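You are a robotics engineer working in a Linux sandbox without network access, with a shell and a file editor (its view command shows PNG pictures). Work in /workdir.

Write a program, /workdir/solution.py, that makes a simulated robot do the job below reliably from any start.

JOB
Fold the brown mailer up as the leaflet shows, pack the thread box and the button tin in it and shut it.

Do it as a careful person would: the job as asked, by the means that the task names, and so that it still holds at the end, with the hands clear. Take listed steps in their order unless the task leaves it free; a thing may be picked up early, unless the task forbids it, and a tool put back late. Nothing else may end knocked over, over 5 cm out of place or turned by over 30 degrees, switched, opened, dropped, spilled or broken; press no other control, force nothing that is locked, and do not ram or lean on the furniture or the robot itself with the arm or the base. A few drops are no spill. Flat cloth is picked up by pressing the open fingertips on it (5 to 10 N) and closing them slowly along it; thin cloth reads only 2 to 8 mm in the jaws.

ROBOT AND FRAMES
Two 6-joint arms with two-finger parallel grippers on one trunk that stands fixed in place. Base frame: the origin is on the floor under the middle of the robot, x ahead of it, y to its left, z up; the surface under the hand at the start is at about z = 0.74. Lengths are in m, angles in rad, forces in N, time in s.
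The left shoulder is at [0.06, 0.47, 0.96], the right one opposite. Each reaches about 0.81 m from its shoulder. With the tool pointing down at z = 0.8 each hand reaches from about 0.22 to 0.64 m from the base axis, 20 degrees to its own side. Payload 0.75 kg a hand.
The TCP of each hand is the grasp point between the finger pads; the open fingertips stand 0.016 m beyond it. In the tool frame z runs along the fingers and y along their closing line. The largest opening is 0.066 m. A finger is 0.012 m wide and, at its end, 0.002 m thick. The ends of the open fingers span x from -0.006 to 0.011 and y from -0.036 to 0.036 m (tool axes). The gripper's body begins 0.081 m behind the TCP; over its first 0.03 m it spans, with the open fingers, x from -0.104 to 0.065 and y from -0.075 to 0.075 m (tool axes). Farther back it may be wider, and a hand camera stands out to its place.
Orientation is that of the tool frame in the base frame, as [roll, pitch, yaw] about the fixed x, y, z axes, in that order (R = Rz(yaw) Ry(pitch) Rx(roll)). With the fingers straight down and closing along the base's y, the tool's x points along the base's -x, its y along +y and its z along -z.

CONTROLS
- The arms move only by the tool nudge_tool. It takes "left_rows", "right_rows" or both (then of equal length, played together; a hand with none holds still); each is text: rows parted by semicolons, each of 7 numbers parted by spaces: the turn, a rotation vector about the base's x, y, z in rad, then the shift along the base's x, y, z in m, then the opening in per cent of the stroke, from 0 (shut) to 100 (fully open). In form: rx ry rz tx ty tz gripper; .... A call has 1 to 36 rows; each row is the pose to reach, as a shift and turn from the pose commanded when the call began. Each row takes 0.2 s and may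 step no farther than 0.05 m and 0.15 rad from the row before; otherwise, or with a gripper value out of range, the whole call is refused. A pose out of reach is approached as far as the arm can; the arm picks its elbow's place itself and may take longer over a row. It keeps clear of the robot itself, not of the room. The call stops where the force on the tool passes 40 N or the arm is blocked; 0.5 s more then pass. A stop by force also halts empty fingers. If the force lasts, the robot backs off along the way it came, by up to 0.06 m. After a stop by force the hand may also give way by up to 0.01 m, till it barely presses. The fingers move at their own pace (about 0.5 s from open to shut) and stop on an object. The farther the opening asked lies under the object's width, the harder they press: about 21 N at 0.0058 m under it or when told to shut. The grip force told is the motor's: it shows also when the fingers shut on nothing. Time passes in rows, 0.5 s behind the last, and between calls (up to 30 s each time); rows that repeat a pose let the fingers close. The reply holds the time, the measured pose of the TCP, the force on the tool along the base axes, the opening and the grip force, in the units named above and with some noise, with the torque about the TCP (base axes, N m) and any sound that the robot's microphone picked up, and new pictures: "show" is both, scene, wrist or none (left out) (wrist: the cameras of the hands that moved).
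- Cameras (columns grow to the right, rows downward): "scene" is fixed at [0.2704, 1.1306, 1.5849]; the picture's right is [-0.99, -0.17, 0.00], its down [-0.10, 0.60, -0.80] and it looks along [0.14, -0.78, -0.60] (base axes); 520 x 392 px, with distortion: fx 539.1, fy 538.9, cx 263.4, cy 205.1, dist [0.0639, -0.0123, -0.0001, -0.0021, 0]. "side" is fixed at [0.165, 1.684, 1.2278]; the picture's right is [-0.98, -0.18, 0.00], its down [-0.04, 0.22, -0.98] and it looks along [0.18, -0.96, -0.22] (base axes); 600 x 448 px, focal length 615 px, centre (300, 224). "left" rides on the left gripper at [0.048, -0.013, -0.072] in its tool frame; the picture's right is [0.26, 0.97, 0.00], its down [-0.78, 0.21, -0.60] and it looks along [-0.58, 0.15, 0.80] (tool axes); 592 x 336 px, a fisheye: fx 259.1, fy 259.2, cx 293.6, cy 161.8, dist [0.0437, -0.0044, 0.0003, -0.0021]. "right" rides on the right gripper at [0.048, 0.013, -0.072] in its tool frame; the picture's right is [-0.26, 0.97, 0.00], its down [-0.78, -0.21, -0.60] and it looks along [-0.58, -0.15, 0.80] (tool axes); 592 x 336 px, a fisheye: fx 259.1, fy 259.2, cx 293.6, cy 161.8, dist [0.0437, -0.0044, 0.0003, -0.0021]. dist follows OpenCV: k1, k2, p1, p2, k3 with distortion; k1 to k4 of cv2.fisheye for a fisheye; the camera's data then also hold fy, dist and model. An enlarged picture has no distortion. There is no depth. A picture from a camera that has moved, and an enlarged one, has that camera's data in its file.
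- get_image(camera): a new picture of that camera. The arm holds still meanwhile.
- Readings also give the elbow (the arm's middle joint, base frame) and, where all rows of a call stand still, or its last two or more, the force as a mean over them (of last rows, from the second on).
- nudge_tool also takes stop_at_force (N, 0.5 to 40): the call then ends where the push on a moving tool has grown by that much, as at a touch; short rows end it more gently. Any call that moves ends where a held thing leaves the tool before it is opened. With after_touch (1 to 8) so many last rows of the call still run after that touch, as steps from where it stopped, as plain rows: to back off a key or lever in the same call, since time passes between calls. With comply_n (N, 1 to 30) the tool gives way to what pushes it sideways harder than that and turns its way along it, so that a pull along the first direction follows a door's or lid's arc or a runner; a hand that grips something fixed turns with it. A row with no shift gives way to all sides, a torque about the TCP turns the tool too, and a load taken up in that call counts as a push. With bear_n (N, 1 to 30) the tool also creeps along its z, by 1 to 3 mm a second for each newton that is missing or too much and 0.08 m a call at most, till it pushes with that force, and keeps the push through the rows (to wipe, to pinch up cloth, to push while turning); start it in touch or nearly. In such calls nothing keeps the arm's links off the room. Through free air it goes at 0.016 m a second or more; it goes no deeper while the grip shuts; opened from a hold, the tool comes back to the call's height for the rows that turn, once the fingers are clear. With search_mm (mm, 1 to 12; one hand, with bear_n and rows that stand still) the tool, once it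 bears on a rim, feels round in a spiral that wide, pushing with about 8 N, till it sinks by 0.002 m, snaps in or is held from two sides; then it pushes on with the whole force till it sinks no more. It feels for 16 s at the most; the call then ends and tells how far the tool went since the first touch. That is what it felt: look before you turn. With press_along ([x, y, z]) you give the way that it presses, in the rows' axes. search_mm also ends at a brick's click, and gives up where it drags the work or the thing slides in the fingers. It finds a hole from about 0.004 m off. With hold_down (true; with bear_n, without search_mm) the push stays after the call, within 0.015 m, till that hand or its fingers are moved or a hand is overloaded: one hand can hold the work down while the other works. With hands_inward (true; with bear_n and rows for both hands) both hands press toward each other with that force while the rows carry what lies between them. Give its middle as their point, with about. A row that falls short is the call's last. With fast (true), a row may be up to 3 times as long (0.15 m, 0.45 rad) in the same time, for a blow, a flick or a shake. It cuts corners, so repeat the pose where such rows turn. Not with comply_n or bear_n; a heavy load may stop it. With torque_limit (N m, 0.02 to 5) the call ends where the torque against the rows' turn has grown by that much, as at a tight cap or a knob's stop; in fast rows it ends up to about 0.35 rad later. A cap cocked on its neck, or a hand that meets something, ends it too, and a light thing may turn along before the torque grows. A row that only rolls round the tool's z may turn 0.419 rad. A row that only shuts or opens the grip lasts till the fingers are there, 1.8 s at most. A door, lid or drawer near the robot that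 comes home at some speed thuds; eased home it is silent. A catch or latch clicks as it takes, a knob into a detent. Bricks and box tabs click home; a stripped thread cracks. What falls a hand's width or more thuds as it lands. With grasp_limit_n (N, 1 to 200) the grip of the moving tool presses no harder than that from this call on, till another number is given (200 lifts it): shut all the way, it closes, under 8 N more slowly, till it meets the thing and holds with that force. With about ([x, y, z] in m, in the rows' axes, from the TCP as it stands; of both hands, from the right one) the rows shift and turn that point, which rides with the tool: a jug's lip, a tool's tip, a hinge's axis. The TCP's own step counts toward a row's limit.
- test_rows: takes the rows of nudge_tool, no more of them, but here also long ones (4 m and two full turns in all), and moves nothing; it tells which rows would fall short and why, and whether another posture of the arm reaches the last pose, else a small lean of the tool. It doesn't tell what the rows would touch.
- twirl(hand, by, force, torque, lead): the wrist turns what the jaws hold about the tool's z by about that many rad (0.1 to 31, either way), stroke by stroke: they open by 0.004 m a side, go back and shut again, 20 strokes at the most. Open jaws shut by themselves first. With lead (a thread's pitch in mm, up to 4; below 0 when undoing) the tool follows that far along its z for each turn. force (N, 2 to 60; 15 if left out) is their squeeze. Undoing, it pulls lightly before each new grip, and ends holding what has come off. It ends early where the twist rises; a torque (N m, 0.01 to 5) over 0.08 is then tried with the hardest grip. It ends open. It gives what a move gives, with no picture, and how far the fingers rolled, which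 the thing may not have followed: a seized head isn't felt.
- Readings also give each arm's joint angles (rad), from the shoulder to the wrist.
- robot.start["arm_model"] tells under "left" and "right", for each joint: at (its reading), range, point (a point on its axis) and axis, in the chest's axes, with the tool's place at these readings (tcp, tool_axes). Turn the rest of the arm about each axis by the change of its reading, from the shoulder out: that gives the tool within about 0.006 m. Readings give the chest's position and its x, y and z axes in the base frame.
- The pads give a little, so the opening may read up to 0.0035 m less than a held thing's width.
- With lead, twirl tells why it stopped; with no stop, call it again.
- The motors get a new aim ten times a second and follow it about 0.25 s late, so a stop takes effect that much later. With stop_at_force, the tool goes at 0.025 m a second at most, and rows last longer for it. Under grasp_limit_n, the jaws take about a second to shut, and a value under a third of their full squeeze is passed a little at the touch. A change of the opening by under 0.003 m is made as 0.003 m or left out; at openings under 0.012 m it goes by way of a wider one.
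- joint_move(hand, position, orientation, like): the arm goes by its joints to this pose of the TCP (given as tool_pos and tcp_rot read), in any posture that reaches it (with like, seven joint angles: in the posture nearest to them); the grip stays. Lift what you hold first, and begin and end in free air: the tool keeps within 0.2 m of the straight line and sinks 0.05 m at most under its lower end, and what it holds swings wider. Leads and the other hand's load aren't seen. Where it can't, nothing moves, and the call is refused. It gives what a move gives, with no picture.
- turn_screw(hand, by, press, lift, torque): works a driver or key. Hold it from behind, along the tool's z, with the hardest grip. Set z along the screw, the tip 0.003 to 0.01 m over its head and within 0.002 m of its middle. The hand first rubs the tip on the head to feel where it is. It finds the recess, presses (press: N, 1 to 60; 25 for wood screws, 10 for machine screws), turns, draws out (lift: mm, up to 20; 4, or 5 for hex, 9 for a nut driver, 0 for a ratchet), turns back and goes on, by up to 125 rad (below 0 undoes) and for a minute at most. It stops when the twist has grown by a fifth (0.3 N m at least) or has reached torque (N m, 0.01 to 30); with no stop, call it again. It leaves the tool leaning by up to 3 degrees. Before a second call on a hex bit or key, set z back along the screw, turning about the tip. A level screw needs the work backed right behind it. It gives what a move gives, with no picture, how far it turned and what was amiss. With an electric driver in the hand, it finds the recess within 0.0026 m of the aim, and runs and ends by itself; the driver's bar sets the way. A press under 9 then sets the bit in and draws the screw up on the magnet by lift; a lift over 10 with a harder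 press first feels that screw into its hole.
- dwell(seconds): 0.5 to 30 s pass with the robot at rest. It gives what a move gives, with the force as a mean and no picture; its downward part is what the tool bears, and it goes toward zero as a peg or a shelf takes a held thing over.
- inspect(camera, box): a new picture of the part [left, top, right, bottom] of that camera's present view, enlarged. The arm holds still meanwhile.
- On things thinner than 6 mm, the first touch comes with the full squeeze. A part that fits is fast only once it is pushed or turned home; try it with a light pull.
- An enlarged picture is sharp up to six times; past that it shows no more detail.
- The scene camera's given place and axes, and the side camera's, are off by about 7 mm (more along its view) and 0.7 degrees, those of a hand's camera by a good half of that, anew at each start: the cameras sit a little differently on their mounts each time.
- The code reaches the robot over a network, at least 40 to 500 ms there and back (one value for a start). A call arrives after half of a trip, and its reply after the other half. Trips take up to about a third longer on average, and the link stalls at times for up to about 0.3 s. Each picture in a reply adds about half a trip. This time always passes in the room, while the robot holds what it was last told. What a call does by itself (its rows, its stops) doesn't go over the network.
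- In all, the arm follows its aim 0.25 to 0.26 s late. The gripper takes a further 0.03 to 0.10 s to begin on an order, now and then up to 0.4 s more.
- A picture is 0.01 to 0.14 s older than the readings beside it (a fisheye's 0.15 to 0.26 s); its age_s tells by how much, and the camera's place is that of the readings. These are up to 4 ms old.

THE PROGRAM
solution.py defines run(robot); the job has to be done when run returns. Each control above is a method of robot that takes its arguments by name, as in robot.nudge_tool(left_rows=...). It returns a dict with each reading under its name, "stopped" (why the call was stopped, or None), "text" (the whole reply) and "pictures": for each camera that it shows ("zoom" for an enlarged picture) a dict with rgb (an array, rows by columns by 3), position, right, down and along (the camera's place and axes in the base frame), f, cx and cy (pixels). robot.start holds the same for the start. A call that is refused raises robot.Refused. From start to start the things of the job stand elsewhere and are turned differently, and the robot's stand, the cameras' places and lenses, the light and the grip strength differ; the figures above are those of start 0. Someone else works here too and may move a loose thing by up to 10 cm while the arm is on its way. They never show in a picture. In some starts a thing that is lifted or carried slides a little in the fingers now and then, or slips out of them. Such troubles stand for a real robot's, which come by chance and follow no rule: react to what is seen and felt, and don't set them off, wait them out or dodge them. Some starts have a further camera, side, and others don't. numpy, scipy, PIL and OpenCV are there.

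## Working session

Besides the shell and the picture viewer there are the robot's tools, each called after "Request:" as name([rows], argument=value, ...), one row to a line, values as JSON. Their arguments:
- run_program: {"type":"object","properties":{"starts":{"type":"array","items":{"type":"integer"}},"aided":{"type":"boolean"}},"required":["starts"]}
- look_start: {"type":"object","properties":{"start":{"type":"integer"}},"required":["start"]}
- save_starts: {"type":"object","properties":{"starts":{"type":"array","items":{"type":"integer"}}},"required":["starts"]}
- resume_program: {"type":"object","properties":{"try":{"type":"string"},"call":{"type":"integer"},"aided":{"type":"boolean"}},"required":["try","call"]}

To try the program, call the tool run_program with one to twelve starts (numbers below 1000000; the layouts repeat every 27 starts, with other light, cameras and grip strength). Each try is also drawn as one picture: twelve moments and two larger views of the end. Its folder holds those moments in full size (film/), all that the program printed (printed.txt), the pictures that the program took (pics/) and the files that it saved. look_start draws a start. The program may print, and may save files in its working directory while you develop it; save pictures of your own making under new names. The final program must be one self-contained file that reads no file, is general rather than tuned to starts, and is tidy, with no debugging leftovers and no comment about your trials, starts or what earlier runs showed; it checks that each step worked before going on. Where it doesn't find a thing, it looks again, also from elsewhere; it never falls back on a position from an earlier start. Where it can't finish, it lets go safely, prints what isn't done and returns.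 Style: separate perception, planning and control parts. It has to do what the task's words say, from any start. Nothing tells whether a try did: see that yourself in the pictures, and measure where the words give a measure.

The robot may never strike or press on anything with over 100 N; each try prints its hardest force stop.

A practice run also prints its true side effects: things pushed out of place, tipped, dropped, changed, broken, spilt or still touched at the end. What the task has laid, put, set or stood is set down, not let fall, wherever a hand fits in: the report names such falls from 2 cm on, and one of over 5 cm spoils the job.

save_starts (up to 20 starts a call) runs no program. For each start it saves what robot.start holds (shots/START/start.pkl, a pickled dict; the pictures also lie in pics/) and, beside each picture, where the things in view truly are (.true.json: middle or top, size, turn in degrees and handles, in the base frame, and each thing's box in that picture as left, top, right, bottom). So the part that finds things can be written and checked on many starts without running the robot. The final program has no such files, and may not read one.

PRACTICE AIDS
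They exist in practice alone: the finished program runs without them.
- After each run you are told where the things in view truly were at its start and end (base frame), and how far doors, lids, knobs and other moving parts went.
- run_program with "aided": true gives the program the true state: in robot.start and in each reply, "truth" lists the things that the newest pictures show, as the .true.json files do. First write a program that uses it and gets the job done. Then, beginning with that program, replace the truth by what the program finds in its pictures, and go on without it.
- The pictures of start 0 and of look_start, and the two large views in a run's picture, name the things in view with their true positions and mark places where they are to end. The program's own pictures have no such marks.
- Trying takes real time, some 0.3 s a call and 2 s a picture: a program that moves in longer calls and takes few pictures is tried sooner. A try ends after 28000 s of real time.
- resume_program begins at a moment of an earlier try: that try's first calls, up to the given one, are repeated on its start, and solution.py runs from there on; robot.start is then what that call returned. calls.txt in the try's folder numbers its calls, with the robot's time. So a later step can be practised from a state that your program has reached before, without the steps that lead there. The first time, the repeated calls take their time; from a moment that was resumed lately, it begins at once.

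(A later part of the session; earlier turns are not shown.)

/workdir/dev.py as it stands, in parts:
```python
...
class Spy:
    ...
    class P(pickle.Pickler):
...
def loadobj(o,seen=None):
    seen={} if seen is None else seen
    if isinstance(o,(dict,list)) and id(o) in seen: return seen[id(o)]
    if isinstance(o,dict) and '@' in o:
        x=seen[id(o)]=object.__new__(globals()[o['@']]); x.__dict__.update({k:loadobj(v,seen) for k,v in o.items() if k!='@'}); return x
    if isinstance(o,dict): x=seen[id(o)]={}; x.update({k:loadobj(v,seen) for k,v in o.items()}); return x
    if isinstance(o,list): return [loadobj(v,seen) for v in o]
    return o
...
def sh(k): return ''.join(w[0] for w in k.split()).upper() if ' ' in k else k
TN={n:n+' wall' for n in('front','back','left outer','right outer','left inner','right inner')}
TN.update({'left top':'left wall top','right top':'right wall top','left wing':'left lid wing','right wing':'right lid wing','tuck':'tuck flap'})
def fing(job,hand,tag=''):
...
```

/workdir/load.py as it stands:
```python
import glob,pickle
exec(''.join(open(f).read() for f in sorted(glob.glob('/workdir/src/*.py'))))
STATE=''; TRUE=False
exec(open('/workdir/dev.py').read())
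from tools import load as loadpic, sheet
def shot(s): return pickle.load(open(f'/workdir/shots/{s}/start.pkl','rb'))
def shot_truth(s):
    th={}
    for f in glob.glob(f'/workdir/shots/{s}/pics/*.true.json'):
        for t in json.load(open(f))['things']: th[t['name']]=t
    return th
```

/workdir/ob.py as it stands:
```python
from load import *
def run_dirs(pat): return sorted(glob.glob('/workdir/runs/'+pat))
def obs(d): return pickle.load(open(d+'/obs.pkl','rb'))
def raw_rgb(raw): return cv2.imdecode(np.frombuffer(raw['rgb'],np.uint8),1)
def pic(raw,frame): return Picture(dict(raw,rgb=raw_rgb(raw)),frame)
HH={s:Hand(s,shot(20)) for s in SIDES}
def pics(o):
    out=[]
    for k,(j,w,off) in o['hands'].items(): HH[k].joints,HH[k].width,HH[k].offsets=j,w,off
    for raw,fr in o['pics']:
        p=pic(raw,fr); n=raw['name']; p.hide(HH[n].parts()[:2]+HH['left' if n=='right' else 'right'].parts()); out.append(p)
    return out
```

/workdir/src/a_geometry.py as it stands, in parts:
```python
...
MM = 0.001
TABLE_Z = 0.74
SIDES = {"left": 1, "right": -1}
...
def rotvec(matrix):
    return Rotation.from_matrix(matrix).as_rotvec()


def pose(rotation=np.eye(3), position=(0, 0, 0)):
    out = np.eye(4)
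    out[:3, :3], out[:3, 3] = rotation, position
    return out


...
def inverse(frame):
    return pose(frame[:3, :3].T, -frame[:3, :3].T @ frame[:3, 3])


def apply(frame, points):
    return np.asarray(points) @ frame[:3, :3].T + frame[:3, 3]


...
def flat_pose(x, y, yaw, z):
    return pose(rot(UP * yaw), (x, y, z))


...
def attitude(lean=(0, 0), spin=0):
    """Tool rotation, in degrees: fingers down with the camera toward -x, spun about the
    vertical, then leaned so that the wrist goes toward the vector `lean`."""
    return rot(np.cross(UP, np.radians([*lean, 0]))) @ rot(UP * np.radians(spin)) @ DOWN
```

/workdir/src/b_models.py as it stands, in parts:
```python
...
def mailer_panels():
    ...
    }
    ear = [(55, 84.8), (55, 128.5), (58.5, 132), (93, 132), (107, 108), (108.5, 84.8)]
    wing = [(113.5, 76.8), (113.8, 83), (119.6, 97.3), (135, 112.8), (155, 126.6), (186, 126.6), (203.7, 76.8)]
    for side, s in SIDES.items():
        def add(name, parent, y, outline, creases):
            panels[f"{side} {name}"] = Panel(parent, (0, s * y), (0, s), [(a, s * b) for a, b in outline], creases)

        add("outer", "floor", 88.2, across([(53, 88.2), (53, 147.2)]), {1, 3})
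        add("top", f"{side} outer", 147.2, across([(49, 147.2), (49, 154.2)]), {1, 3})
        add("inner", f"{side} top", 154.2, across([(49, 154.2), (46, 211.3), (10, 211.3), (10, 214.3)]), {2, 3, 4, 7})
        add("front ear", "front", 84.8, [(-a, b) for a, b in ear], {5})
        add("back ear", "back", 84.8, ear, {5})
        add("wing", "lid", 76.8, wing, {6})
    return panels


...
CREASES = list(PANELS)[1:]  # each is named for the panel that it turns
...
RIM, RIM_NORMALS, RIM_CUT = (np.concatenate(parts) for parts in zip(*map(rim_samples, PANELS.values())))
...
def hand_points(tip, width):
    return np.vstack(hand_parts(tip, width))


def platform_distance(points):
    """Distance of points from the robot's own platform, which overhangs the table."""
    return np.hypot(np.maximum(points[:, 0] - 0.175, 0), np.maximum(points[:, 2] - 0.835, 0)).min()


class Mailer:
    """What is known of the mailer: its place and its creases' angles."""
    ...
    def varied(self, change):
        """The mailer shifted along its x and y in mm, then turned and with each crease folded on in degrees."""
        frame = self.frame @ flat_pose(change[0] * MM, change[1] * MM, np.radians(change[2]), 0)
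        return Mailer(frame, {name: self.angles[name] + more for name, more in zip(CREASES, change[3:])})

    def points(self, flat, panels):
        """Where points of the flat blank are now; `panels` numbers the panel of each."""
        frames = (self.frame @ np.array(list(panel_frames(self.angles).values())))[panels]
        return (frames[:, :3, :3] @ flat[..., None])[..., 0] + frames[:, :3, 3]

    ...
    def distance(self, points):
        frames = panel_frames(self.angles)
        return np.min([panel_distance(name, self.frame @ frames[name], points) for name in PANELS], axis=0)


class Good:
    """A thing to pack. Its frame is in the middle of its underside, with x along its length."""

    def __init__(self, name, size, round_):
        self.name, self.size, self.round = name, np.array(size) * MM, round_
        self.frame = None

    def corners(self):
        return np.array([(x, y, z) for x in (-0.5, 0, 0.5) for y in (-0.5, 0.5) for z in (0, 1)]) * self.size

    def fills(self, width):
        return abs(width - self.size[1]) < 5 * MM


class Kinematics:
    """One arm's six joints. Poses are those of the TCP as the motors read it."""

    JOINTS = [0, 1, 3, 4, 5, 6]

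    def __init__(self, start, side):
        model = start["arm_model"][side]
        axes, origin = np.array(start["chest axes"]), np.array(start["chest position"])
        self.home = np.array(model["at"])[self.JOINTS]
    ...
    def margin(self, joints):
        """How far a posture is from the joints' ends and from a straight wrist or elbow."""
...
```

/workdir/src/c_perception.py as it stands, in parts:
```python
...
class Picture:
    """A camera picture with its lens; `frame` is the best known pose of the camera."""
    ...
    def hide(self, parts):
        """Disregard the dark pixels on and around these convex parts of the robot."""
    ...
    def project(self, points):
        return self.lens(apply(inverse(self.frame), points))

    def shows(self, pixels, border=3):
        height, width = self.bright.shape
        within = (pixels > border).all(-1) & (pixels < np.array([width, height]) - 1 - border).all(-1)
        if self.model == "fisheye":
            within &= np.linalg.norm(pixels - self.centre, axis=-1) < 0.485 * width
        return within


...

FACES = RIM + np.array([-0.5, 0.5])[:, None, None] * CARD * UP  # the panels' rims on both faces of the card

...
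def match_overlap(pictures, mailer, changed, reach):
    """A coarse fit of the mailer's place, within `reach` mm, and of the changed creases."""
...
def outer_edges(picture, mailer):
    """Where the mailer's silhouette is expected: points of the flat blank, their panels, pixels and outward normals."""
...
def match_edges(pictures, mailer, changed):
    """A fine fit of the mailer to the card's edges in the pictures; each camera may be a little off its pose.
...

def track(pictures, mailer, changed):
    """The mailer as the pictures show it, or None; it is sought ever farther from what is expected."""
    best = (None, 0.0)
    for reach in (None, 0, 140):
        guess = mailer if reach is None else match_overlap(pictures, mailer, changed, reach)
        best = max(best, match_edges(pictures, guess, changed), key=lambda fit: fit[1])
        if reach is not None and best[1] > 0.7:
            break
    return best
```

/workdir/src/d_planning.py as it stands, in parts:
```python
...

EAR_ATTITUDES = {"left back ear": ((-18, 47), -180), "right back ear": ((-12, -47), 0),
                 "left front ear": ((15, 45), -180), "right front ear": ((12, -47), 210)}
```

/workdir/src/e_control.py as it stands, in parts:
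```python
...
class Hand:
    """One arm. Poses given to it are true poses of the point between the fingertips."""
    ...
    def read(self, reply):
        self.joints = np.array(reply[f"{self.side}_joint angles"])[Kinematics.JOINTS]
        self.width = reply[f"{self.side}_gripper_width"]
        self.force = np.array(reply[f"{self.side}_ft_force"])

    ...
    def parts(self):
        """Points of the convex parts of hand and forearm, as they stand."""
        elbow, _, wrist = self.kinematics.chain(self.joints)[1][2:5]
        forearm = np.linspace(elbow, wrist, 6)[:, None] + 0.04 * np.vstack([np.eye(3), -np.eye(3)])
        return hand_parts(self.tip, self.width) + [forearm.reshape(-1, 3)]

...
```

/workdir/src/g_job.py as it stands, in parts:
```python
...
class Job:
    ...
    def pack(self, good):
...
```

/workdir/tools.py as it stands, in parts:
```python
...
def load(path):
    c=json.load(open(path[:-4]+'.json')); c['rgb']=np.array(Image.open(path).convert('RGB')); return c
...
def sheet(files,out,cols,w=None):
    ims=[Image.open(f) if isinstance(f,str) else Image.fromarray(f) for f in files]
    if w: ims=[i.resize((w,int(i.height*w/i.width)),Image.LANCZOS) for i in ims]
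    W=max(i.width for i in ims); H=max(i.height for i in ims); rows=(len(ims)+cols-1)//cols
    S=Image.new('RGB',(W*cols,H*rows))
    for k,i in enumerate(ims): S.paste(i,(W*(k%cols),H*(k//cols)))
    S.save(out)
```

View /workdir/v/a.png

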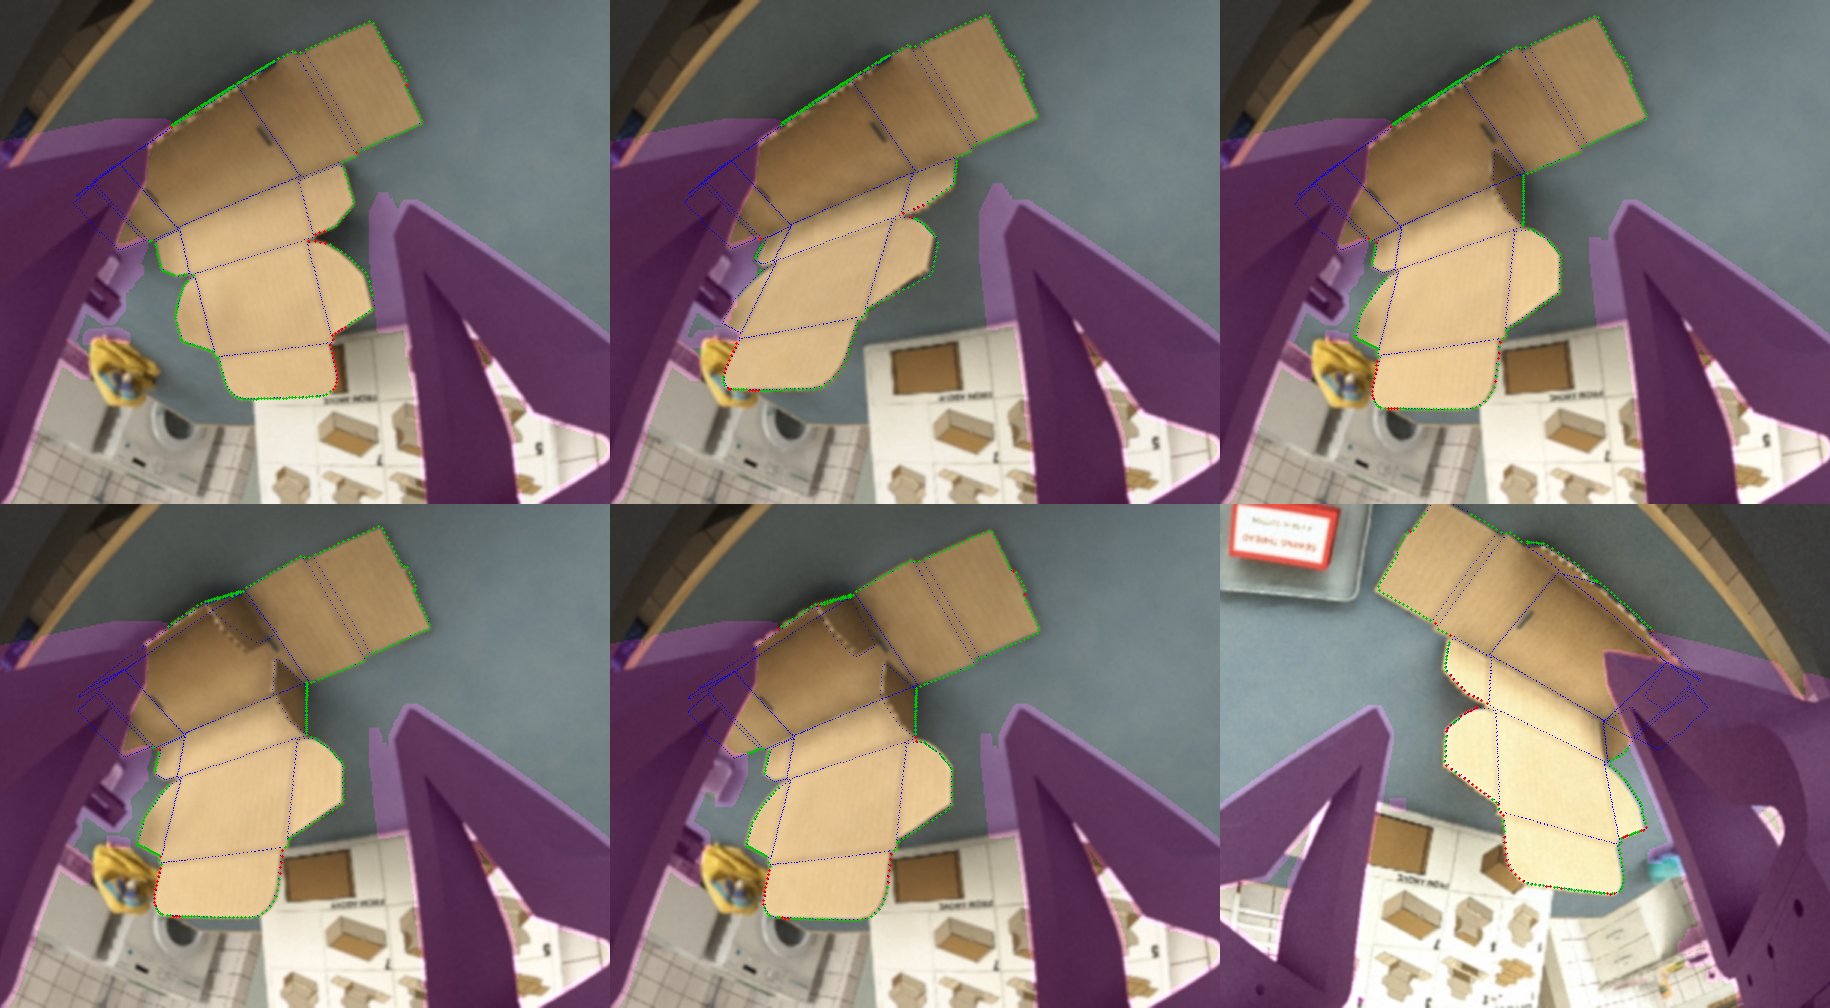

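```bash
cd /workdir
cat > wp.py <<'E'
from ob import *
import sys
side=sys.argv[1]; S=SIDES[side]; h=HH[side]; other='left' if side=='right' else 'right'
O=obs('runs/059_start20'); raw,fr=[x for x in O[0]['pics'] if x[0]['name']==side][0]; P=pic(raw,fr)
h.joints,h.width,h.offsets=O[0]['hands'][side]; P.hide(h.parts()[:2]); P.hidden=cv2.morphologyEx(P.hidden,cv2.MORPH_CLOSE,np.ones((61,61))); mount=inverse(h.tip)@fr; h.offsets=np.zeros(6)
W={'front':82,'back':82}; E={f'{s} {e} ear':88 for s in SIDES for e in('front','back')}; LE={k:v for k,v in E.items() if 'left' in k}
roll=lambda s:{f'{s} {p}':90 for p in('outer','top','inner')}; B={'front':89,'back':89,**E}; BOX={**B,**roll('left'),**roll('right')}; WG={'left wing':88,'right wing':88}
if side=='left': ST=[(.215,{'front':19},['front']),(.215,{'front':82},['front']),(.215,{'front':82,'back':40},['back','front']),(.215,W,['back','front']),(.215,{**W,'left back ear':40,'left front ear':40},['left back ear','left front ear']),
  (.095,{**B,**roll('right'),'left outer':48},['left outer']),(.095,BOX,['left outer']),(.095,{**BOX,'left wing':80},['left wing']),(.095,{**BOX,**WG,'tuck':90,'lid':85},['lid'])]
else: ST=[(.215,{'front':82},['front']),(.215,{**W,**LE},['back','front']),(.215,{**W,**LE,'right back ear':40,'right front ear':40},['right back ear','right front ear']),(.215,{**W,**E,'right outer':48},['right outer','back']),
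  (.095,{**B,**roll('right')},['right outer']),(.095,BOX,[]),(.095,{**BOX,'left wing':88,'tuck':60},['tuck']),(.095,{**BOX,**WG,'tuck':60},['right wing']),(.095,{**BOX,**WG,'tuck':90,'lid':85},['lid'])]
def tipof(c,x,y): du,dv,z,lu,lv,sp=c; return pose(attitude((lu,lv*S),sp*S),(x+du*MM,y+dv*MM*S,TABLE_Z+z*MM))
def sig(c,y,a,ch,x=.355):
    M=Mailer(flat_pose(x,y,0,.7415)); M.angles.update(a); P.frame=tipof(c,x,y)@mount
    f,pa,px,n=outer_edges(P,M); k=[0,1,2]+[3+i for i,nm in enumerate(CREASES) if nm in ch or a.get(nm,0)>2 and 'ear' not in nm and 'top' not in nm and 'inner' not in nm]
    sp=np.r_[30,30,10,[20 if nm in ch else 3 for nm in CREASES]][k]; I=np.eye(19)
    J=np.array([((P.project(M.varied(I[i]*.05).points(f,pa))-px)*n).sum(1)/.05 for i in k]).T.reshape(len(f),len(k))*sp/3
    C=np.sqrt(np.diag(np.linalg.inv(J.T@J+np.eye(len(k)))))*sp
    return np.r_[C[:2],C[2]*2,[C[k.index(3+CREASES.index(nm))]/2 for nm in ch]]
def score(c,v=False):
    if min(h.margin(tipof(c,x,y)) for x,y in((.355,.215),(.44 if side=='left' else .385,.215),(.355,.095),(.385,.08)))<.15: return 99
    pts=hand_points(tipof(c,.355,.215),.066); M=Mailer(flat_pose(.355,.215,0,.7415)); M.angles.update({'back':88,f'{side} outer':60})
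    if M.distance(pts).min()<.03 or platform_distance(pts)<.03 or (pts[:,1]*S).min()<.215*S-.0: return 98
    r=[sig(c,*s) for s in ST]
    if v: print(*[np.round(x,1) for x in r])
    return np.mean(np.concatenate(r)**1.5)
rng=np.random.default_rng(int(sys.argv[2])); c0=np.array([-50,200,225,0,15,-50.]); print('now',score(c0,True))
lo,hi=np.array([-120,60,170,-40,-10,-180]),np.array([80,280,300,30,70,180]); pop=[(score(c0),tuple(c0))]
for i in range(2500):
    c=rng.uniform(lo,hi); pop.append((score(c),tuple(c)))
for s0,c in sorted(pop)[:4]:
    c=np.array(c)
    for i in range(120):
        d=np.clip(c+rng.normal(size=6)*[12,12,12,5,5,8]*(1 if i<70 else .5),lo,hi); s=score(d)
        if s<s0: s0,c=s,d
    print(side,'%.2f'%s0,c.round()); score(c,True)
E
(timeout 560 python3 wp.py left 0 > a1.txt 2>&1 &) ; timeout 560 python3 wp.py right 0 > a2.txt 2>&1; sleep 20; cat a1.txt a2.txt
```

```text
[0.5 0.6 0.4 0.4] [0.7 0.6 0.5 0.2 0.4] [0.6 0.6 0.5 1.3 9.5] [0.6 0.7 0.5 0.2 0.2] [0.5 0.5 0.5 1.4] [0.5 0.5 0.5] [0.5 0.5 0.7 0.6] [0.5 0.5 0.8 9. ] [0.6 0.6 0.8 0.8]
now 1.9288552318697147
right 0.99 [ 10. 109. 179. -15.  58. 104.]
[0.4 0.4 0.2 0.3] [0.5 0.4 0.3 0.1 0.3] [0.4 0.4 0.3 1.9 1.6] [0.4 0.4 0.3 0.2 0.1] [0.5 0.4 0.4 0.9] [0.6 0.4 0.5] [0.7 0.4 0.5 1.1] [0.6 0.4 0.6 7.8] [0.7 0.4 0.6 0.5]
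right 1.05 [ 36.  96. 232.  14.  61. -10.]
[0.4 0.6 0.3 0.4] [0.5 0.5 0.3 0.1 0.4] [0.4 0.5 0.3 1.9 1.7] [0.4 0.5 0.3 0.2 0.1] [0.5 0.4 0.3 1.1] [0.6 0.4 0.4] [0.6 0.4 0.4 0.6] [0.6 0.4 0.5 8.4] [0.6 0.4 0.6 0.6]
right 0.94 [ 10. 127. 170. -23.  20. 160.]
[0.4 0.5 0.3 0.4] [0.5 0.4 0.3 0.2 0.4] [0.4 0.5 0.3 1.9 1.7] [0.4 0.4 0.3 0.2 0.2] [0.6 0.4 0.3 0.9] [0.8 0.4 0.3] [0.9 0.4 0.4 0.5] [0.6 0.4 0.4 7.4] [0.7 0.4 0.6 0.6]
right 0.91 [ 35. 141. 170. -40.  27. 147.]
[0.4 0.4 0.2 0.4] [0.4 0.4 0.2 0.1 0.4] [0.4 0.4 0.2 1.9 1.7] [0.4 0.4 0.2 0.2 0.1] [0.5 0.4 0.3 0.9] [0.6 0.4 0.3] [0.7 0.4 0.4 0.4] [0.6 0.4 0.5 7.4] [0.7 0.4 0.6 0.5]
```

```bash
cd /workdir; cat a1.txt; python3 - <<'E'
s=open('wp.py').read()
s=s[:s.index('rng=np')]+'''
for c in eval(sys.argv[2]): print(side,c,'%.2f'%score(np.array(c,float),'-v' in sys.argv),flush=True)
'''
open('wp.py','w').write(s)
E
C="[(du,dv,z,lu,lv,sp) for du in (10,) for dv in (120,160) for z in (210,) for lu in (0,15) for lv in (25,40,55) for sp in (-15,-35,-55)]"
(python3 wp.py left "$C" > a1.txt &) ; python3 wp.py right "$C" > a2.txt; sleep 3; paste a1.txt a2.txt | awk '{print $2,$3,$4,$5,$6,$7,$8,$16}'
```

```text
[0.6 0.5 0.4 1.2] [0.4 0.6 0.4 0.3] [0.4 0.6 0.4 0.2 0.3] [0.5 0.5 0.4 0.2 0.3] [0.5 0.6 0.4 1.3 9.4] [0.5 0.7 0.5 0.2] [0.5 0.5 0.6 1.4] [0.5 0.5 0.7 9.3] [0.6 0.6 0.9 2.9]
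now 2.0063499351388625
left 0.93 [ 14. 108. 172.  -4.  66.  79.]
[0.3 0.6 0.2 1.3] [0.4 0.5 0.3 0.4] [0.3 0.6 0.2 0.1 0.4] [0.4 0.5 0.3 0.1 0.4] [0.4 0.5 0.3 1.8 1.4] [0.5 0.5 0.4 0.2] [0.6 0.4 0.5 0.9] [0.5 0.4 0.6 7.6] [0.6 0.4 0.6 0.5]
left 0.77 [-38.  65. 237. -10.  48.  64.]
[0.4 0.5 0.3 1.8] [0.4 0.5 0.3 0.3] [0.4 0.5 0.3 0.3 0.3] [0.5 0.5 0.3 0.1 0.3] [0.5 0.5 0.3 1.6 5.6] [0.3 0.5 0.3 0.3] [0.4 0.4 0.3 0.6] [0.4 0.3 0.4 1.2] [0.4 0.5 0.5 1.9]
left 0.94 [ 18. 115. 177.  -8.  62.  81.]
[0.3 0.4 0.2 1.1] [0.4 0.4 0.2 0.4] [0.3 0.4 0.2 0.2 0.4] [0.4 0.4 0.3 0.1 0.4] [0.4 0.4 0.3 1.9 1.4] [0.6 0.6 0.4 0.2] [0.6 0.4 0.5 1.3] [0.5 0.4 0.6 7.6] [0.6 0.4 0.6 0.5]
left 0.63 [-48.  79. 170.  18.  29.  13.]
[0.4 0.5 0.3 1.5] [0.5 0.7 0.3 0.3] [0.5 0.6 0.3 0.9 0.3] [0.6 0.4 0.3 0.2 0.4] [0.5 0.4 0.3 1.2 4.7] [0.3 0.4 0.4 0.3] [0.4 0.3 0.4 0.7] [0.4 0.3 0.5 0.7] [0.4 0.4 0.5 1.1]
(10, 120, 210, 0, 25, -15) 5.26 99.00
(10, 120, 210, 0, 25, -35) 2.11 99.00
(10, 120, 210, 0, 25, -55) 2.01 99.00
(10, 120, 210, 0, 40, -15) 5.21 3.68
(10, 120, 210, 0, 40, -35) 3.04 3.98
(10, 120, 210, 0, 40, -55) 2.07 2.09
(10, 120, 210, 0, 55, -15) 5.14 3.62
(10, 120, 210, 0, 55, -35) 5.14 3.61
(10, 120, 210, 0, 55, -55) 5.34 3.94
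(10, 120, 210, 15, 25, -15) 1.34 99.00
(10, 120, 210, 15, 25, -35) 1.24 99.00
(10, 120, 210, 15, 25, -55) 1.93 99.00
(10, 120, 210, 15, 40, -15) 1.26 1.91
(10, 120, 210, 15, 40, -35) 1.93 1.89
(10, 120, 210, 15, 40, -55) 1.89 2.01
(10, 120, 210, 15, 55, -15) 1.60 1.36
(10, 120, 210, 15, 55, -35) 1.98 1.93
(10, 120, 210, 15, 55, -55) 2.05 2.16
(10, 160, 210, 0, 25, -15) 5.28 3.73
(10, 160, 210, 0, 25, -35) 2.08 2.85
(10, 160, 210, 0, 25, -55) 2.03 2.08
(10, 160, 210, 0, 40, -15) 5.21 3.68
(10, 160, 210, 0, 40, -35) 2.81 3.41
(10, 160, 210, 0, 40, -55) 2.04 2.59
(10, 160, 210, 0, 55, -15) 5.16 3.65
(10, 160, 210, 0, 55, -35) 5.19 3.83
(10, 160, 210, 0, 55, -55) 5.56 4.39
(10, 160, 210, 15, 25, -15) 1.27 99.00
(10, 160, 210, 15, 25, -35) 1.85 99.00
(10, 160, 210, 15, 25, -55) 1.66 99.00
(10, 160, 210, 15, 40, -15) 1.88 1.64
(10, 160, 210, 15, 40, -35) 1.89 2.27
(10, 160, 210, 15, 40, -55) 2.46 2.71
(10, 160, 210, 15, 55, -15) 2.08 2.68
(10, 160, 210, 15, 55, -35) 2.47 2.47
(10, 160, 210, 15, 55, -55) 2.51 2.77
```

```bash
cd /workdir; C="[(10,120,210,15,48,-15),(10,120,210,20,48,-15),(15,130,215,18,45,-10),(-50,85,200,15,33,10),(-50,95,200,15,36,10),(-55,100,190,15,36,15)]"
python3 wp.py left "$C" -v; python3 wp.py right "$C" -v
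```

```text
[0.4 0.4 0.3 2.3] [0.4 0.4 0.2 0.3] [0.4 0.5 0.3 0.2 0.3] [0.5 0.5 0.3 0.1 0.3] [0.4 0.5 0.3 2.6 2.6] [0.6 1.  0.5 0.3] [0.7 0.5 0.5 2. ] [0.6 0.4 0.6 8.5] [0.8 0.5 0.6 0.6]
left (10, 120, 210, 15, 48, -15) 1.28
[0.3 0.5 0.2 1.4] [0.4 0.5 0.2 0.3] [0.4 0.4 0.3 0.2 0.3] [0.5 0.5 0.3 0.1 0.3] [ 0.4  0.5  0.3 10.   2.1] [0.6 1.1 0.5 0.3] [1.  0.5 0.5 2.1] [0.7 0.5 0.6 8.4] [0.9 0.5 0.6 0.7]
left (10, 120, 210, 20, 48, -15) 1.92
[0.4 0.4 0.3 1.9] [0.4 0.5 0.3 0.3] [0.4 0.5 0.3 0.2 0.3] [0.5 0.4 0.3 0.1 0.4] [0.4 0.4 0.3 2.8 2.2] [0.7 0.8 0.5 0.3] [0.7 0.5 0.6 1.4] [0.6 0.5 0.7 8.4] [0.7 0.5 0.6 0.6]
left (15, 130, 215, 18, 45, -10) 1.20
[0.4 0.6 0.3 1.4] [0.6 0.7 0.4 0.3] [0.6 0.6 0.4 0.4 0.4] [0.7 0.5 0.4 0.2 0.4] [0.6 0.5 0.4 1.5 7.3] [0.3 0.5 0.4 0.4] [0.4 0.4 0.5 0.7] [0.4 0.3 0.5 4.8] [0.4 0.5 0.5 1.2]
left (-50, 85, 200, 15, 33, 10) 1.18
[0.4 0.6 0.3 1.4] [0.6 0.7 0.4 0.3] [0.6 0.6 0.4 0.4 0.4] [0.7 0.5 0.4 0.2 0.4] [0.6 0.6 0.4 1.4 7.3] [0.3 0.5 0.4 0.3] [0.4 0.4 0.5 0.7] [0.4 0.4 0.5 9.4] [0.4 0.5 0.5 0.7]
left (-50, 95, 200, 15, 36, 10) 1.63
[0.4 0.6 0.3 1.3] [0.5 0.7 0.3 0.3] [0.5 0.6 0.3 0.7 0.3] [0.6 0.5 0.3 0.2 0.4] [0.5 0.5 0.4 1.2 9.4] [0.3 0.5 0.4 0.3] [0.4 0.4 0.6 0.8] [0.4 0.4 0.6 9.4] [0.4 0.5 0.6 0.8]
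left (-55, 100, 190, 15, 36, 15) 1.84
[0.4 0.4 0.2 0.3] [0.5 0.4 0.3 0.1 0.3] [0.4 0.4 0.3 2.6 3.5] [0.4 0.7 0.3 0.2 0.1] [0.6 0.4 0.4 2. ] [0.7 0.4 0.5] [0.8 0.4 0.5 0.6] [0.7 0.4 0.5 8.5] [0.8 0.5 0.7 0.6]
right (10, 120, 210, 15, 48, -15) 1.30
[0.4 0.4 0.2 0.3] [0.5 0.5 0.3 0.1 0.3] [ 0.5  0.5  0.3 10.   2. ] [0.5 0.7 0.3 0.2 0.1] [0.8 0.5 0.4 2. ] [0.8 0.5 0.5] [0.9 0.5 0.5 0.9] [0.8 0.4 0.5 8.2] [0.9 0.5 0.7 0.7]
right (10, 120, 210, 20, 48, -15) 1.94
[0.4 0.5 0.3 0.3] [0.5 0.5 0.3 0.1 0.4] [ 0.5  0.5  0.3 10.   2.1] [0.5 0.7 0.3 0.2 0.1] [0.8 0.5 0.5 2. ] [0.8 0.5 0.5] [0.9 0.5 0.5 0.6] [0.8 0.5 0.6 8.1] [0.9 0.5 0.6 0.7]
right (15, 130, 215, 18, 45, -10) 1.92
right (-50, 85, 200, 15, 33, 10) 99.00
[0.5 0.7 0.4 0.3] [0.8 0.6 0.5 0.2 0.4] [0.7 0.6 0.5 1.2 9.4] [0.6 0.5 0.4 0.4 0.2] [0.4 0.4 0.4 0.8] [0.4 0.4 0.5] [0.4 0.4 0.5 9.4] [0.4 0.3 0.6 9.1] [0.4 0.5 0.5 0.6]
right (-50, 95, 200, 15, 36, 10) 2.58
[0.5 0.7 0.3 0.3] [0.6 0.5 0.4 0.2 0.4] [0.6 0.6 0.4 1.2 9.4] [0.6 0.5 0.4 0.3 0.2] [0.4 0.4 0.4 1. ] [0.3 0.4 0.5] [0.4 0.4 0.5 9.5] [0.4 0.3 0.6 9.1] [0.4 0.4 0.5 0.6]
right (-55, 100, 190, 15, 36, 15) 2.55
```

```bash
cd /workdir; cat > lg2.py <<'E'
import sys
from load import *
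# lg2.py RUNPAT side from to : per-call fingertips in the mailer frame
np.set_printoptions(precision=1,suppress=True,linewidth=200)
d=glob.glob('runs/'+sys.argv[1])[0]; s=sys.argv[2]
log=pickle.load(open(d+'/log.pkl','rb')); H=Hand(s,shot(20)); c,o=pickle.load(open(d+'/ck_end.pkl','rb')); H=loadobj(o).arms.hands[s]
f=lambda T,w:' '.join('(%.0f %.0f %.1f)'%tuple(p) for p in apply(Mi@T,[[0,w/2,0],[0,-w/2,0]] if w>.012 else [[0,0,0]])*1000)
for e in log:
    r=e['r']
    if int(sys.argv[3])<=e['call']<=int(sys.argv[4]) and s+'_joint angles' in r:
        h=e['hands'][s]; H.read(r); H.aim=h['aim']; Mi=inverse(e['frame']); w=[x for x in e['where'] if x[0] not in('play','g','move','follow')]
        print(e['call'],w[-1][0][:9],''.join(m[0] for m in e['moved']),f(H.tip,H.width),'miss(%.0f %.0f %.0f)'%tuple(Mi[:3,:3]@(H.tip-H.goal)[:3,3]*1000),'F(%.0f %.0f %.0f)'%tuple(Mi[:3,:3]@H.force),'w%.1f g%.0f'%(H.width*1000,r[s+'_grip_force']),(r['stopped'] or '')[11:60],r.get('heard') or '')
E
python3 lg2.py 059_start8 left 53 57; python3 lg2.py 059_start8 right 48 50; echo; python3 lg2.py 059_start20 left 53 64; echo;  python3 lg2.py 059_start20 left 86 98; echo; python3 lg2.py 059_start1 left 55 67
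```

```text
53 travel l (-40 -2 49.8) (-106 -3 45.0) miss(2 -2 -3) F(-6 6 3) w66.0 g0  
54 prise_fro l (-44 -0 9.4) (-110 0 5.0) miss(-2 0 -2) F(2 -2 4) w66.0 g0  
55 settle l (-42 1 10.1) (-108 0 5.5) miss(0 1 -1) F(-4 4 2) w66.0 g0  
56 prise_fro l (-41 -2 6.1) (-107 -2 1.0) miss(2 -2 5) F(-9 8 18) w66.0 g0  
57 press l (-43 2 1.6) (-109 2 -1.4) miss(-0 2 -3) F(3 -2 4) w66.0 g0 row 2 (left hand): the force on the tool passed i 
48 touch_dow r (-12 -126 6.4) miss(3 3 3) F(-0 -2 4) w0.0 g24  
49 press r (-14 -131 5.2) miss(1 -2 2) F(9 12 19) w0.0 g24  
50 travel l (-14 -132 4.8) miss(1 -3 2) F(8 12 19) w0.0 g24  

53 travel l (-43 -3 51.0) (-109 -3 46.1) miss(-0 -3 -1) F(-4 6 3) w66.0 g0  
54 prise_fro l (-45 1 8.0) (-111 1 3.3) miss(-2 1 -3) F(1 -2 4) w66.0 g0  
55 settle l (-43 -0 10.5) (-109 -0 6.4) miss(-0 -0 -0) F(-0 -0 -6) w66.0 g0  
56 prise_fro l (-41 -1 2.6) (-107 -1 -1.9) miss(1 -1 2) F(-6 6 10) w66.0 g0  
57 press l (-41 1 1.0) (-106 -1 -1.7) miss(2 -0 -0) F(-1 -4 14) w65.5 g0  
58 set_grip l (-43 1 0.1) (-105 0 -2.3) miss(2 1 -1) F(-2 -2 19) w61.9 g7  
59 prise_fro l (-43 1 0.9) (-104 -0 -0.6) miss(-0 0 0) F(-6 2 20) w61.9 g6  
60 prise_fro l (-42 1 0.7) (-104 -0 -1.3) miss(0 1 -0) F(-2 -4 21) w61.6 g6  
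61 prise_fro l (-43 1 0.8) (-104 -1 6.9) miss(-0 0 -0) F(-10 6 20) w61.1 g4  
62 prise_fro l (-43 2 1.7) (-78 3 28.7) miss(6 3 -5) F(-10 2 17) w44.7 g0  
63 prise_fro l (-43 1 19.0) (-77 1 46.9) miss(4 1 3) F(1 -0 -7) w43.8 g0  
64 prise_fro l (-44 -0 56.4) (-110 -0 56.6) miss(-1 -0 0) F(5 -6 -4) w65.8 g0  

86 settle l (-42 -4 12.9) (-107 -4 7.8) miss(1 -4 2) F(-0 -1 -4) w66.0 g0  
87 settle l (-44 2 9.2) (-110 3 5.0) miss(-2 2 -2) F(1 -2 2) w66.0 g0  
88 prise_fro l (-44 1 2.4) (-110 2 -1.9) miss(-2 2 1) F(-3 3 20) w66.0 g0  
89 press l (-44 3 0.1) (-110 3 -2.3) miss(-2 3 -1) F(-7 3 21) w66.0 g0  
90 set_grip l (-44 3 0.2) (-110 3 -2.1) miss(-2 3 -1) F(-5 2 23) w65.5 g7  
91 prise_fro l (-44 3 0.5) (-109 3 -1.1) miss(-1 3 1) F(-8 5 23) w65.5 g7  
92 prise_fro l (-44 3 0.2) (-109 2 -1.8) miss(-1 3 0) F(-5 2 26) w65.5 g7  
93 prise_fro l (-44 2 0.5) (-109 2 7.2) miss(-1 2 1) F(-13 10 24) w65.3 g6  
94 prise_fro l (-43 3 1.6) (-92 3 40.0) miss(-0 3 -0) F(-18 5 29) w62.2 g5  
95 prise_fro l (-55 3 21.4) (-90 2 51.3) miss(-2 3 1) F(1 -1 1) w45.9 g0 row 2 (left hand): the held thing left the tool;  
96 anchor  (-57 3 23.2) (-89 3 51.3) miss(-3 3 2) F(0 1 -3) w42.9 g0  
97 prise_fro lr (-57 4 23.3) (-90 3 51.5) miss(-3 3 2) F(1 1 -4) w42.9 g0  
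98 prise_fro l (-42 1 55.0) (-108 1 55.2) miss(1 1 0) F(6 -6 -4) w65.8 g0  

55 settle l (-41 -0 12.0) (-107 0 7.5) miss(2 0 1) F(0 -0 -8) w66.1 g0  
56 settle l (-44 -0 11.7) (-109 -1 6.9) miss(-1 -1 0) F(4 -5 -4) w66.1 g0  
57 prise_fro l (-45 0 2.6) (-111 0 -1.8) miss(-2 0 2) F(-1 1 18) w66.1 g0  
58 press l (-45 1 0.8) (-111 1 -2.0) miss(-2 1 -0) F(-6 1 22) w66.1 g0  
59 set_grip l (-47 1 0.7) (-102 1 -1.7) miss(1 1 -0) F(-4 1 19) w55.9 g6  
60 prise_fro l (-47 1 0.3) (-103 1 -1.1) miss(-4 1 -0) F(-11 5 24) w55.9 g6  
61 prise_fro l (-46 1 0.7) (-102 1 -1.5) miss(-3 1 -0) F(-7 -0 26) w55.9 g6  
62 prise_fro l (-47 0 1.0) (-102 1 6.5) miss(-4 1 0) F(-16 8 25) w55.5 g5  
63 prise_fro l (-44 -0 2.0) (-86 1 34.2) miss(-1 1 -1) F(-19 5 30) w52.8 g5  
64 prise_fro l (-53 1 18.9) (-86 1 47.2) miss(-3 1 0) F(1 1 0) w43.7 g0 row 2 (left hand): the held thing left the tool;  
65 anchor  (-53 2 19.1) (-86 1 47.5) miss(-3 1 0) F(1 -2 -5) w43.7 g0  
66 prise_fro lr (-53 2 19.5) (-86 1 48.0) miss(-3 1 1) F(2 -2 -5) w43.7 g0  
67 prise_fro l (-45 -0 55.6) (-110 -0 55.8) miss(-1 -0 -0) F(6 -7 -4) w65.7 g0  
```

```bash
cd /workdir; grep -n "def raise_flap" -A48 old/src_058/f_job.py
```

```text
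85:    def raise_flap(self, hand, name, along, span, spin, tilt=(0, 0), angle=45):
86-        """Raise a flat flap by its edge: one finger closes on the edge, `span` mm from the crease,
87-        the other bears on the card behind the crease, and the hand turns about that one."""
88-        arms, mailer, panel = self.arms, self.mailer, PANELS[name]
89-        near = int(np.sign(attitude(spin=spin)[:, 1] @ panel.outward))
90-        corner = 5 * MM * np.sin(np.radians(np.linalg.norm(tilt)))
91-        edge = panel.pivot + MM * (along * np.abs(panel.axis) + span * panel.outward) + UP * (corner - CARD / 2)
92-
93-        def tool(finger, spot, turn):
94-            rotation = rot(panel.axis * np.radians(turn)) @ attitude(tilt, spin)
95-            return mailer.frame @ pose(rotation, spot) @ pose(position=(0, -finger * hand.width / 2, 0))
96-
97-        def fingertip(finger):
98-            return apply(inverse(mailer.frame) @ hand.tip, [0, finger * hand.width / 2, 0])
99-
100-        hand.grip = 100.0
101-        self.travel(hand, tool(near, edge + MM * (7 * panel.outward + 50 * UP), -4))
102-        arms.move(hand, tool(near, edge + MM * (7 * panel.outward + 8 * UP), -4), speed=0.06)
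103-        arms.settle(hand)
104-        arms.move(hand, tool(near, edge + MM * (7 * panel.outward - 2 * UP), -4), speed=0.02)
105-        lean, inward = -2.4, -2.5 * mailer.frame[:3, :3] @ panel.outward
106-        spot = edge + (7 * MM - OPENING) * panel.outward
107-        spot[2] = fingertip(near)[2] + CARD
108-        for _ in range(4):
109-            hand.aim = hand.joints_for(tool(-near, spot, lean))
110-            arms.press(hand, 13, -near, inward)
111-            spot[2] = fingertip(-near)[2]
112-            step = (spot - fingertip(near))[2]
113-            if 2.3 * MM < step < 3.3 * MM:
114-                break
115-            lean -= np.degrees((2.9 * MM - step) / OPENING)
116-        arms.set_grip(hand, (span - 6) * MM, grasp_limit_n=5)
117-        fing(self, hand, 'closed')
118-        for rock in (0.7, 0):
119-            arms.play({hand: [hand.joints_for(tool(-near, spot, lean + rock))] * 2})
120-        arms.move(hand, tool(-near, spot, lean + 8), speed=0.015)
121-        arms.move(hand, tool(-near, spot, angle), speed=0.025)
122-        fing(self, hand, 'up'); truth(self)
123-        held = hand.width > (span - 4.5) * MM
124-        hand.push = np.zeros(3)
125-        arms.move(hand, tool(-near, spot + MM * (4 * panel.outward + 15 * UP), angle), speed=0.06)
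126-        hand.grip = 100.0
127-        arms.move(hand, tool(-near, spot + MM * (12 * panel.outward + 55 * UP), 0))
128-        return held
129-
130-    def place_mailer(self, hand, target):
131-        """Take the front wall by its faces and slide the mailer to a place."""
132-        arms, mailer = self.arms, self.mailer
133-        wall = panel_frames(mailer.angles)["front"]
```

```bash
cd /workdir
cat > t.py <<'E'
from ob import *
ims=[]
for s in range(27):
    st=shot(s); T=shot_truth(s); p=Picture(st['pictures']['right'])
    if 'thread box' not in T or 'button tin' not in T: continue
    c=(np.array(T['thread box']['centre'])+T['button tin']['centre'])/2; px=p.project(c)
    if p.shows(px[None],40)[0]:
        x,y=px.astype(int); im=np.pad(st['pictures']['right']['rgb'],((100,100),(100,100),(0,0)))[y+30:y+170,x+20:x+180]; ims.append(cv2.resize(im,None,fx=2,fy=2,interpolation=cv2.INTER_CUBIC)); print(s,end=' ')
sheet(ims[:8],'v/a.png',4)
E
python3 t.py
```

```text
0 1 2 3 7 9 10 11 12 13 14 15 16 17 18 19 20 21 22 23 24 25 
```

View /workdir/v/a.png

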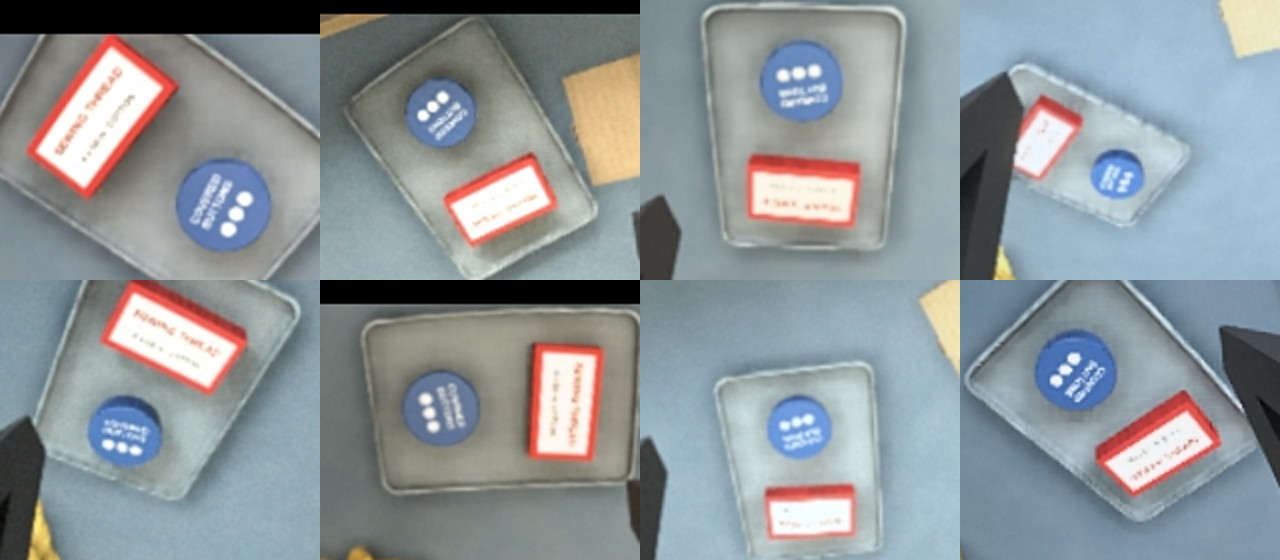

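```bash
cd /workdir; python3 - <<'E'
p='src/b_models.py'; s=open(p).read()
old=s[s.index('class Good:'):s.index('class Kinematics')]
new='''class Good:
    """A thing to pack. Its frame is in the middle of its underside, with x along its length."""

    def __init__(self, name, size, colour, round_):
        self.name, self.size, self.colour, self.round = name, np.array(size) * MM, colour, round_
        self.frame = None
        turns = np.radians(np.arange(0, 360, 15))
        ring = np.c_[np.cos(turns), np.sin(turns)]
        if not round_:
            ring /= np.abs(ring).max(1, keepdims=True)
        self.rims = np.array([(x / 2, y / 2, z) for x, y in ring for z in (0, 1)]) * self.size

    def fills(self, width):
        return abs(width - self.size[1]) < 5 * MM


'''
s=s.replace(old,new); open(p,'w').write(s)

p='src/c_perception.py'; s=open(p).read()
s=s[:s.index('def track(')]+'''def track(pictures, mailer, changed):
    """The mailer as the pictures show it, sought ever farther from what is expected, and how well they bear it out."""
    best = match_edges(pictures, mailer, changed)
    for reach, creases in ((0, changed), (140, changed), (0, CREASES)):
        best = max(best, match_edges(pictures, match_overlap(pictures, mailer, creases, reach), creases), key=lambda fit: fit[1])
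        if best[1] > GOOD_FIT:
            break
    return best


TABLE_SPOTS = np.array([(x, y, TABLE_Z + 0.003) for x in np.arange(0.12, 0.68, 0.01) for y in np.arange(-0.55, 0.45, 0.01)])


def colour_patches(picture, colour):
    """For each red or blue patch, pixels along its convex border where the robot does not hide it."""
    red, green, blue = np.log(picture.rgb + 10).transpose(2, 0, 1)
    masks = {"red": (red - green > 0.42) & (red - green > 2 * (green - blue)), "blue": (blue - green > 0.22) & (picture.tint < -0.3)}
    mask = cv2.morphologyEx(masks[colour].astype(np.uint8), cv2.MORPH_CLOSE, np.ones((5, 5)))
    for contour in cv2.findContours(mask, cv2.RETR_EXTERNAL, cv2.CHAIN_APPROX_SIMPLE)[0]:
        hull = cv2.convexHull(contour)[:, 0]
        if cv2.contourArea(hull) > 200:
            drawn = cv2.polylines(np.zeros_like(mask), [hull], True, 1)
            border = np.argwhere(drawn > picture.hidden)[::3, ::-1].astype(float)
            yield hull.mean(0), border[picture.shows(border)]


def locate(picture, good):
    """Where a good lies flat in the picture, and the share of its outline that is seen there."""
    def outline(place):
        return cv2.convexHull(picture.project(apply(flat_pose(*place, TABLE_SPOTS[0, 2]), good.rims)).astype(np.float32))

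    def misses(place, border):
        hull = outline(place)
        return np.array([cv2.pointPolygonTest(hull, tuple(pixel), True) for pixel in border])

    best, pixels = (None, 0.0), picture.project(TABLE_SPOTS)
    for middle, border in colour_patches(picture, good.colour):
        gaps = np.linalg.norm(pixels - middle, axis=1)
        if gaps.min() > 15 or len(border) < 10:
            continue
        x, y, _ = TABLE_SPOTS[gaps.argmin()]
        for yaw in np.radians([1] if good.round else [1, 46, 91, 136]):
            place = (x, y, yaw)
            for scale in (5, 1):
                place = least_squares(misses, place, args=(border,), loss="cauchy", f_scale=scale, diff_step=1e-3,
                                      x_scale=(0.01, 0.01, 0.3), max_nfev=25).x
            share = 3.3 * (np.abs(misses(place, border)) < 2.5).sum() / cv2.arcLength(outline(place), True)
            best = max(best, (flat_pose(*place, TABLE_SPOTS[0, 2]), share), key=lambda fit: fit[1])
    return best


'''
s=s.replace("FACES = RIM +","GOOD_FIT = 0.72  # the share of a silhouette that the pictures must bear out\nFACES = RIM +")
open(p,'w').write(s)
E
cat > t.py <<'E'
from ob import *
import time
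G=[Good("thread box", (80, 46, 18), "red", False), Good("button tin", (53, 53, 17), "blue", True)]
for s in range(27):
    st=shot(s); T=shot_truth(s); out=[]
    for c in ('right','left'):
      p=Picture(st['pictures'][c]); h=Hand(c,st); p.hide(h.parts()[:2])
      for g in G:
        t=time.time(); f,q=locate(p,g); tr=T[g.name]
        out.append('-' if f is None else 'q%.2f (%.0f %.0f %.0f)'%(q,*(f[:2,3]-tr['centre'][:2])*1000,0 if g.round else (np.degrees(rotvec(f[:3,:3])[2])-tr['yaw']+90)%180-90))
    print(s,' | '.join(out))
E
time python3 t.py
```

```text
0 q0.81 (10 -4 0) | q0.91 (13 -4 0) | q0.79 (-5 -32 -1) | q0.94 (-2 -32 0)
1 q0.93 (10 -11 -1) | q0.49 (12 -8 0) | - | -
2 q1.01 (-3 3 1) | q0.68 (1 -1 0) | q0.41 (15 -8 1) | q0.60 (12 -10 0)
3 q0.33 (11 -43 6) | q0.79 (11 -46 0) | q0.86 (8 -18 -0) | -
4 q1.05 (14 -17 1) | - | q0.28 (15 40 3) | -
5 - | - | - | -
6 - | q0.45 (-3 -21 0) | q1.00 (16 -9 3) | q0.61 (22 -20 0)
7 q0.87 (-22 1 -5) | q0.50 (-29 -7 0) | - | -
8 q0.29 (-7 -6 29) | - | q0.52 (19 -44 5) | q0.96 (13 -45 0)
9 q1.05 (-8 17 1) | q0.40 (-9 3 0) | q0.51 (4 5 -68) | -
10 q0.50 (56 -9 3) | q0.92 (48 -10 0) | q0.34 (13 2 89) | q0.50 (1 13 0)
11 q0.85 (-10 -3 -6) | q0.59 (-5 1 0) | q0.79 (-25 -25 -1) | q0.91 (-23 -34 0)
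12 q0.94 (-18 -3 -1) | q1.05 (-280 -304 0) | q0.50 (-0 -17 1) | -
13 q0.92 (-6 -7 -3) | q0.71 (-2 -2 0) | - | -
14 q0.92 (23 9 -0) | q0.71 (29 5 0) | - | -
15 q1.04 (22 1 2) | q0.75 (29 3 0) | q0.47 (-6 2 -2) | q0.47 (-9 -8 0)
16 q0.84 (-5 4 -2) | q0.60 (-7 1 0) | q0.32 (-1 7 -1) | q0.57 (-1 7 0)
17 q0.57 (15 -10 2) | q0.77 (26 -12 0) | q0.59 (0 27 -3) | q0.50 (-4 31 0)
18 q1.04 (9 4 1) | q0.61 (11 3 0) | q0.31 (-15 -66 85) | q0.95 (-22 -39 0)
19 q0.94 (3 -15 0) | q0.98 (2 -20 0) | q0.85 (14 11 1) | q0.43 (13 5 0)
20 q0.84 (-5 13 2) | q0.61 (2 14 0) | q0.63 (-2 12 -3) | q0.49 (-6 7 0)
21 q0.77 (-20 -17 -2) | q0.62 (-15 -17 0) | q0.51 (-12 -30 -87) | q0.50 (-0 -4 0)
22 q0.88 (-4 -14 -0) | q0.66 (-2 -14 0) | - | q0.60 (-4 -19 0)
23 q0.98 (12 6 -0) | q0.65 (-120 -390 0) | q0.39 (13 31 86) | q0.41 (-8 51 0)
24 q0.56 (-21 28 36) | q0.81 (-261 -291 0) | q0.55 (7 -52 -3) | q0.96 (3 -44 0)
25 q1.10 (13 -8 0) | q0.67 (9 -4 0) | q0.55 (39 -17 3) | -
26 q0.17 (45 -14 86) | q0.95 (-2 -2 0) | q0.39 (12 -0 88) | q0.46 (-6 -1 0)
real	0m6.472s
user	0m6.161s
sys	0m0.323s
```

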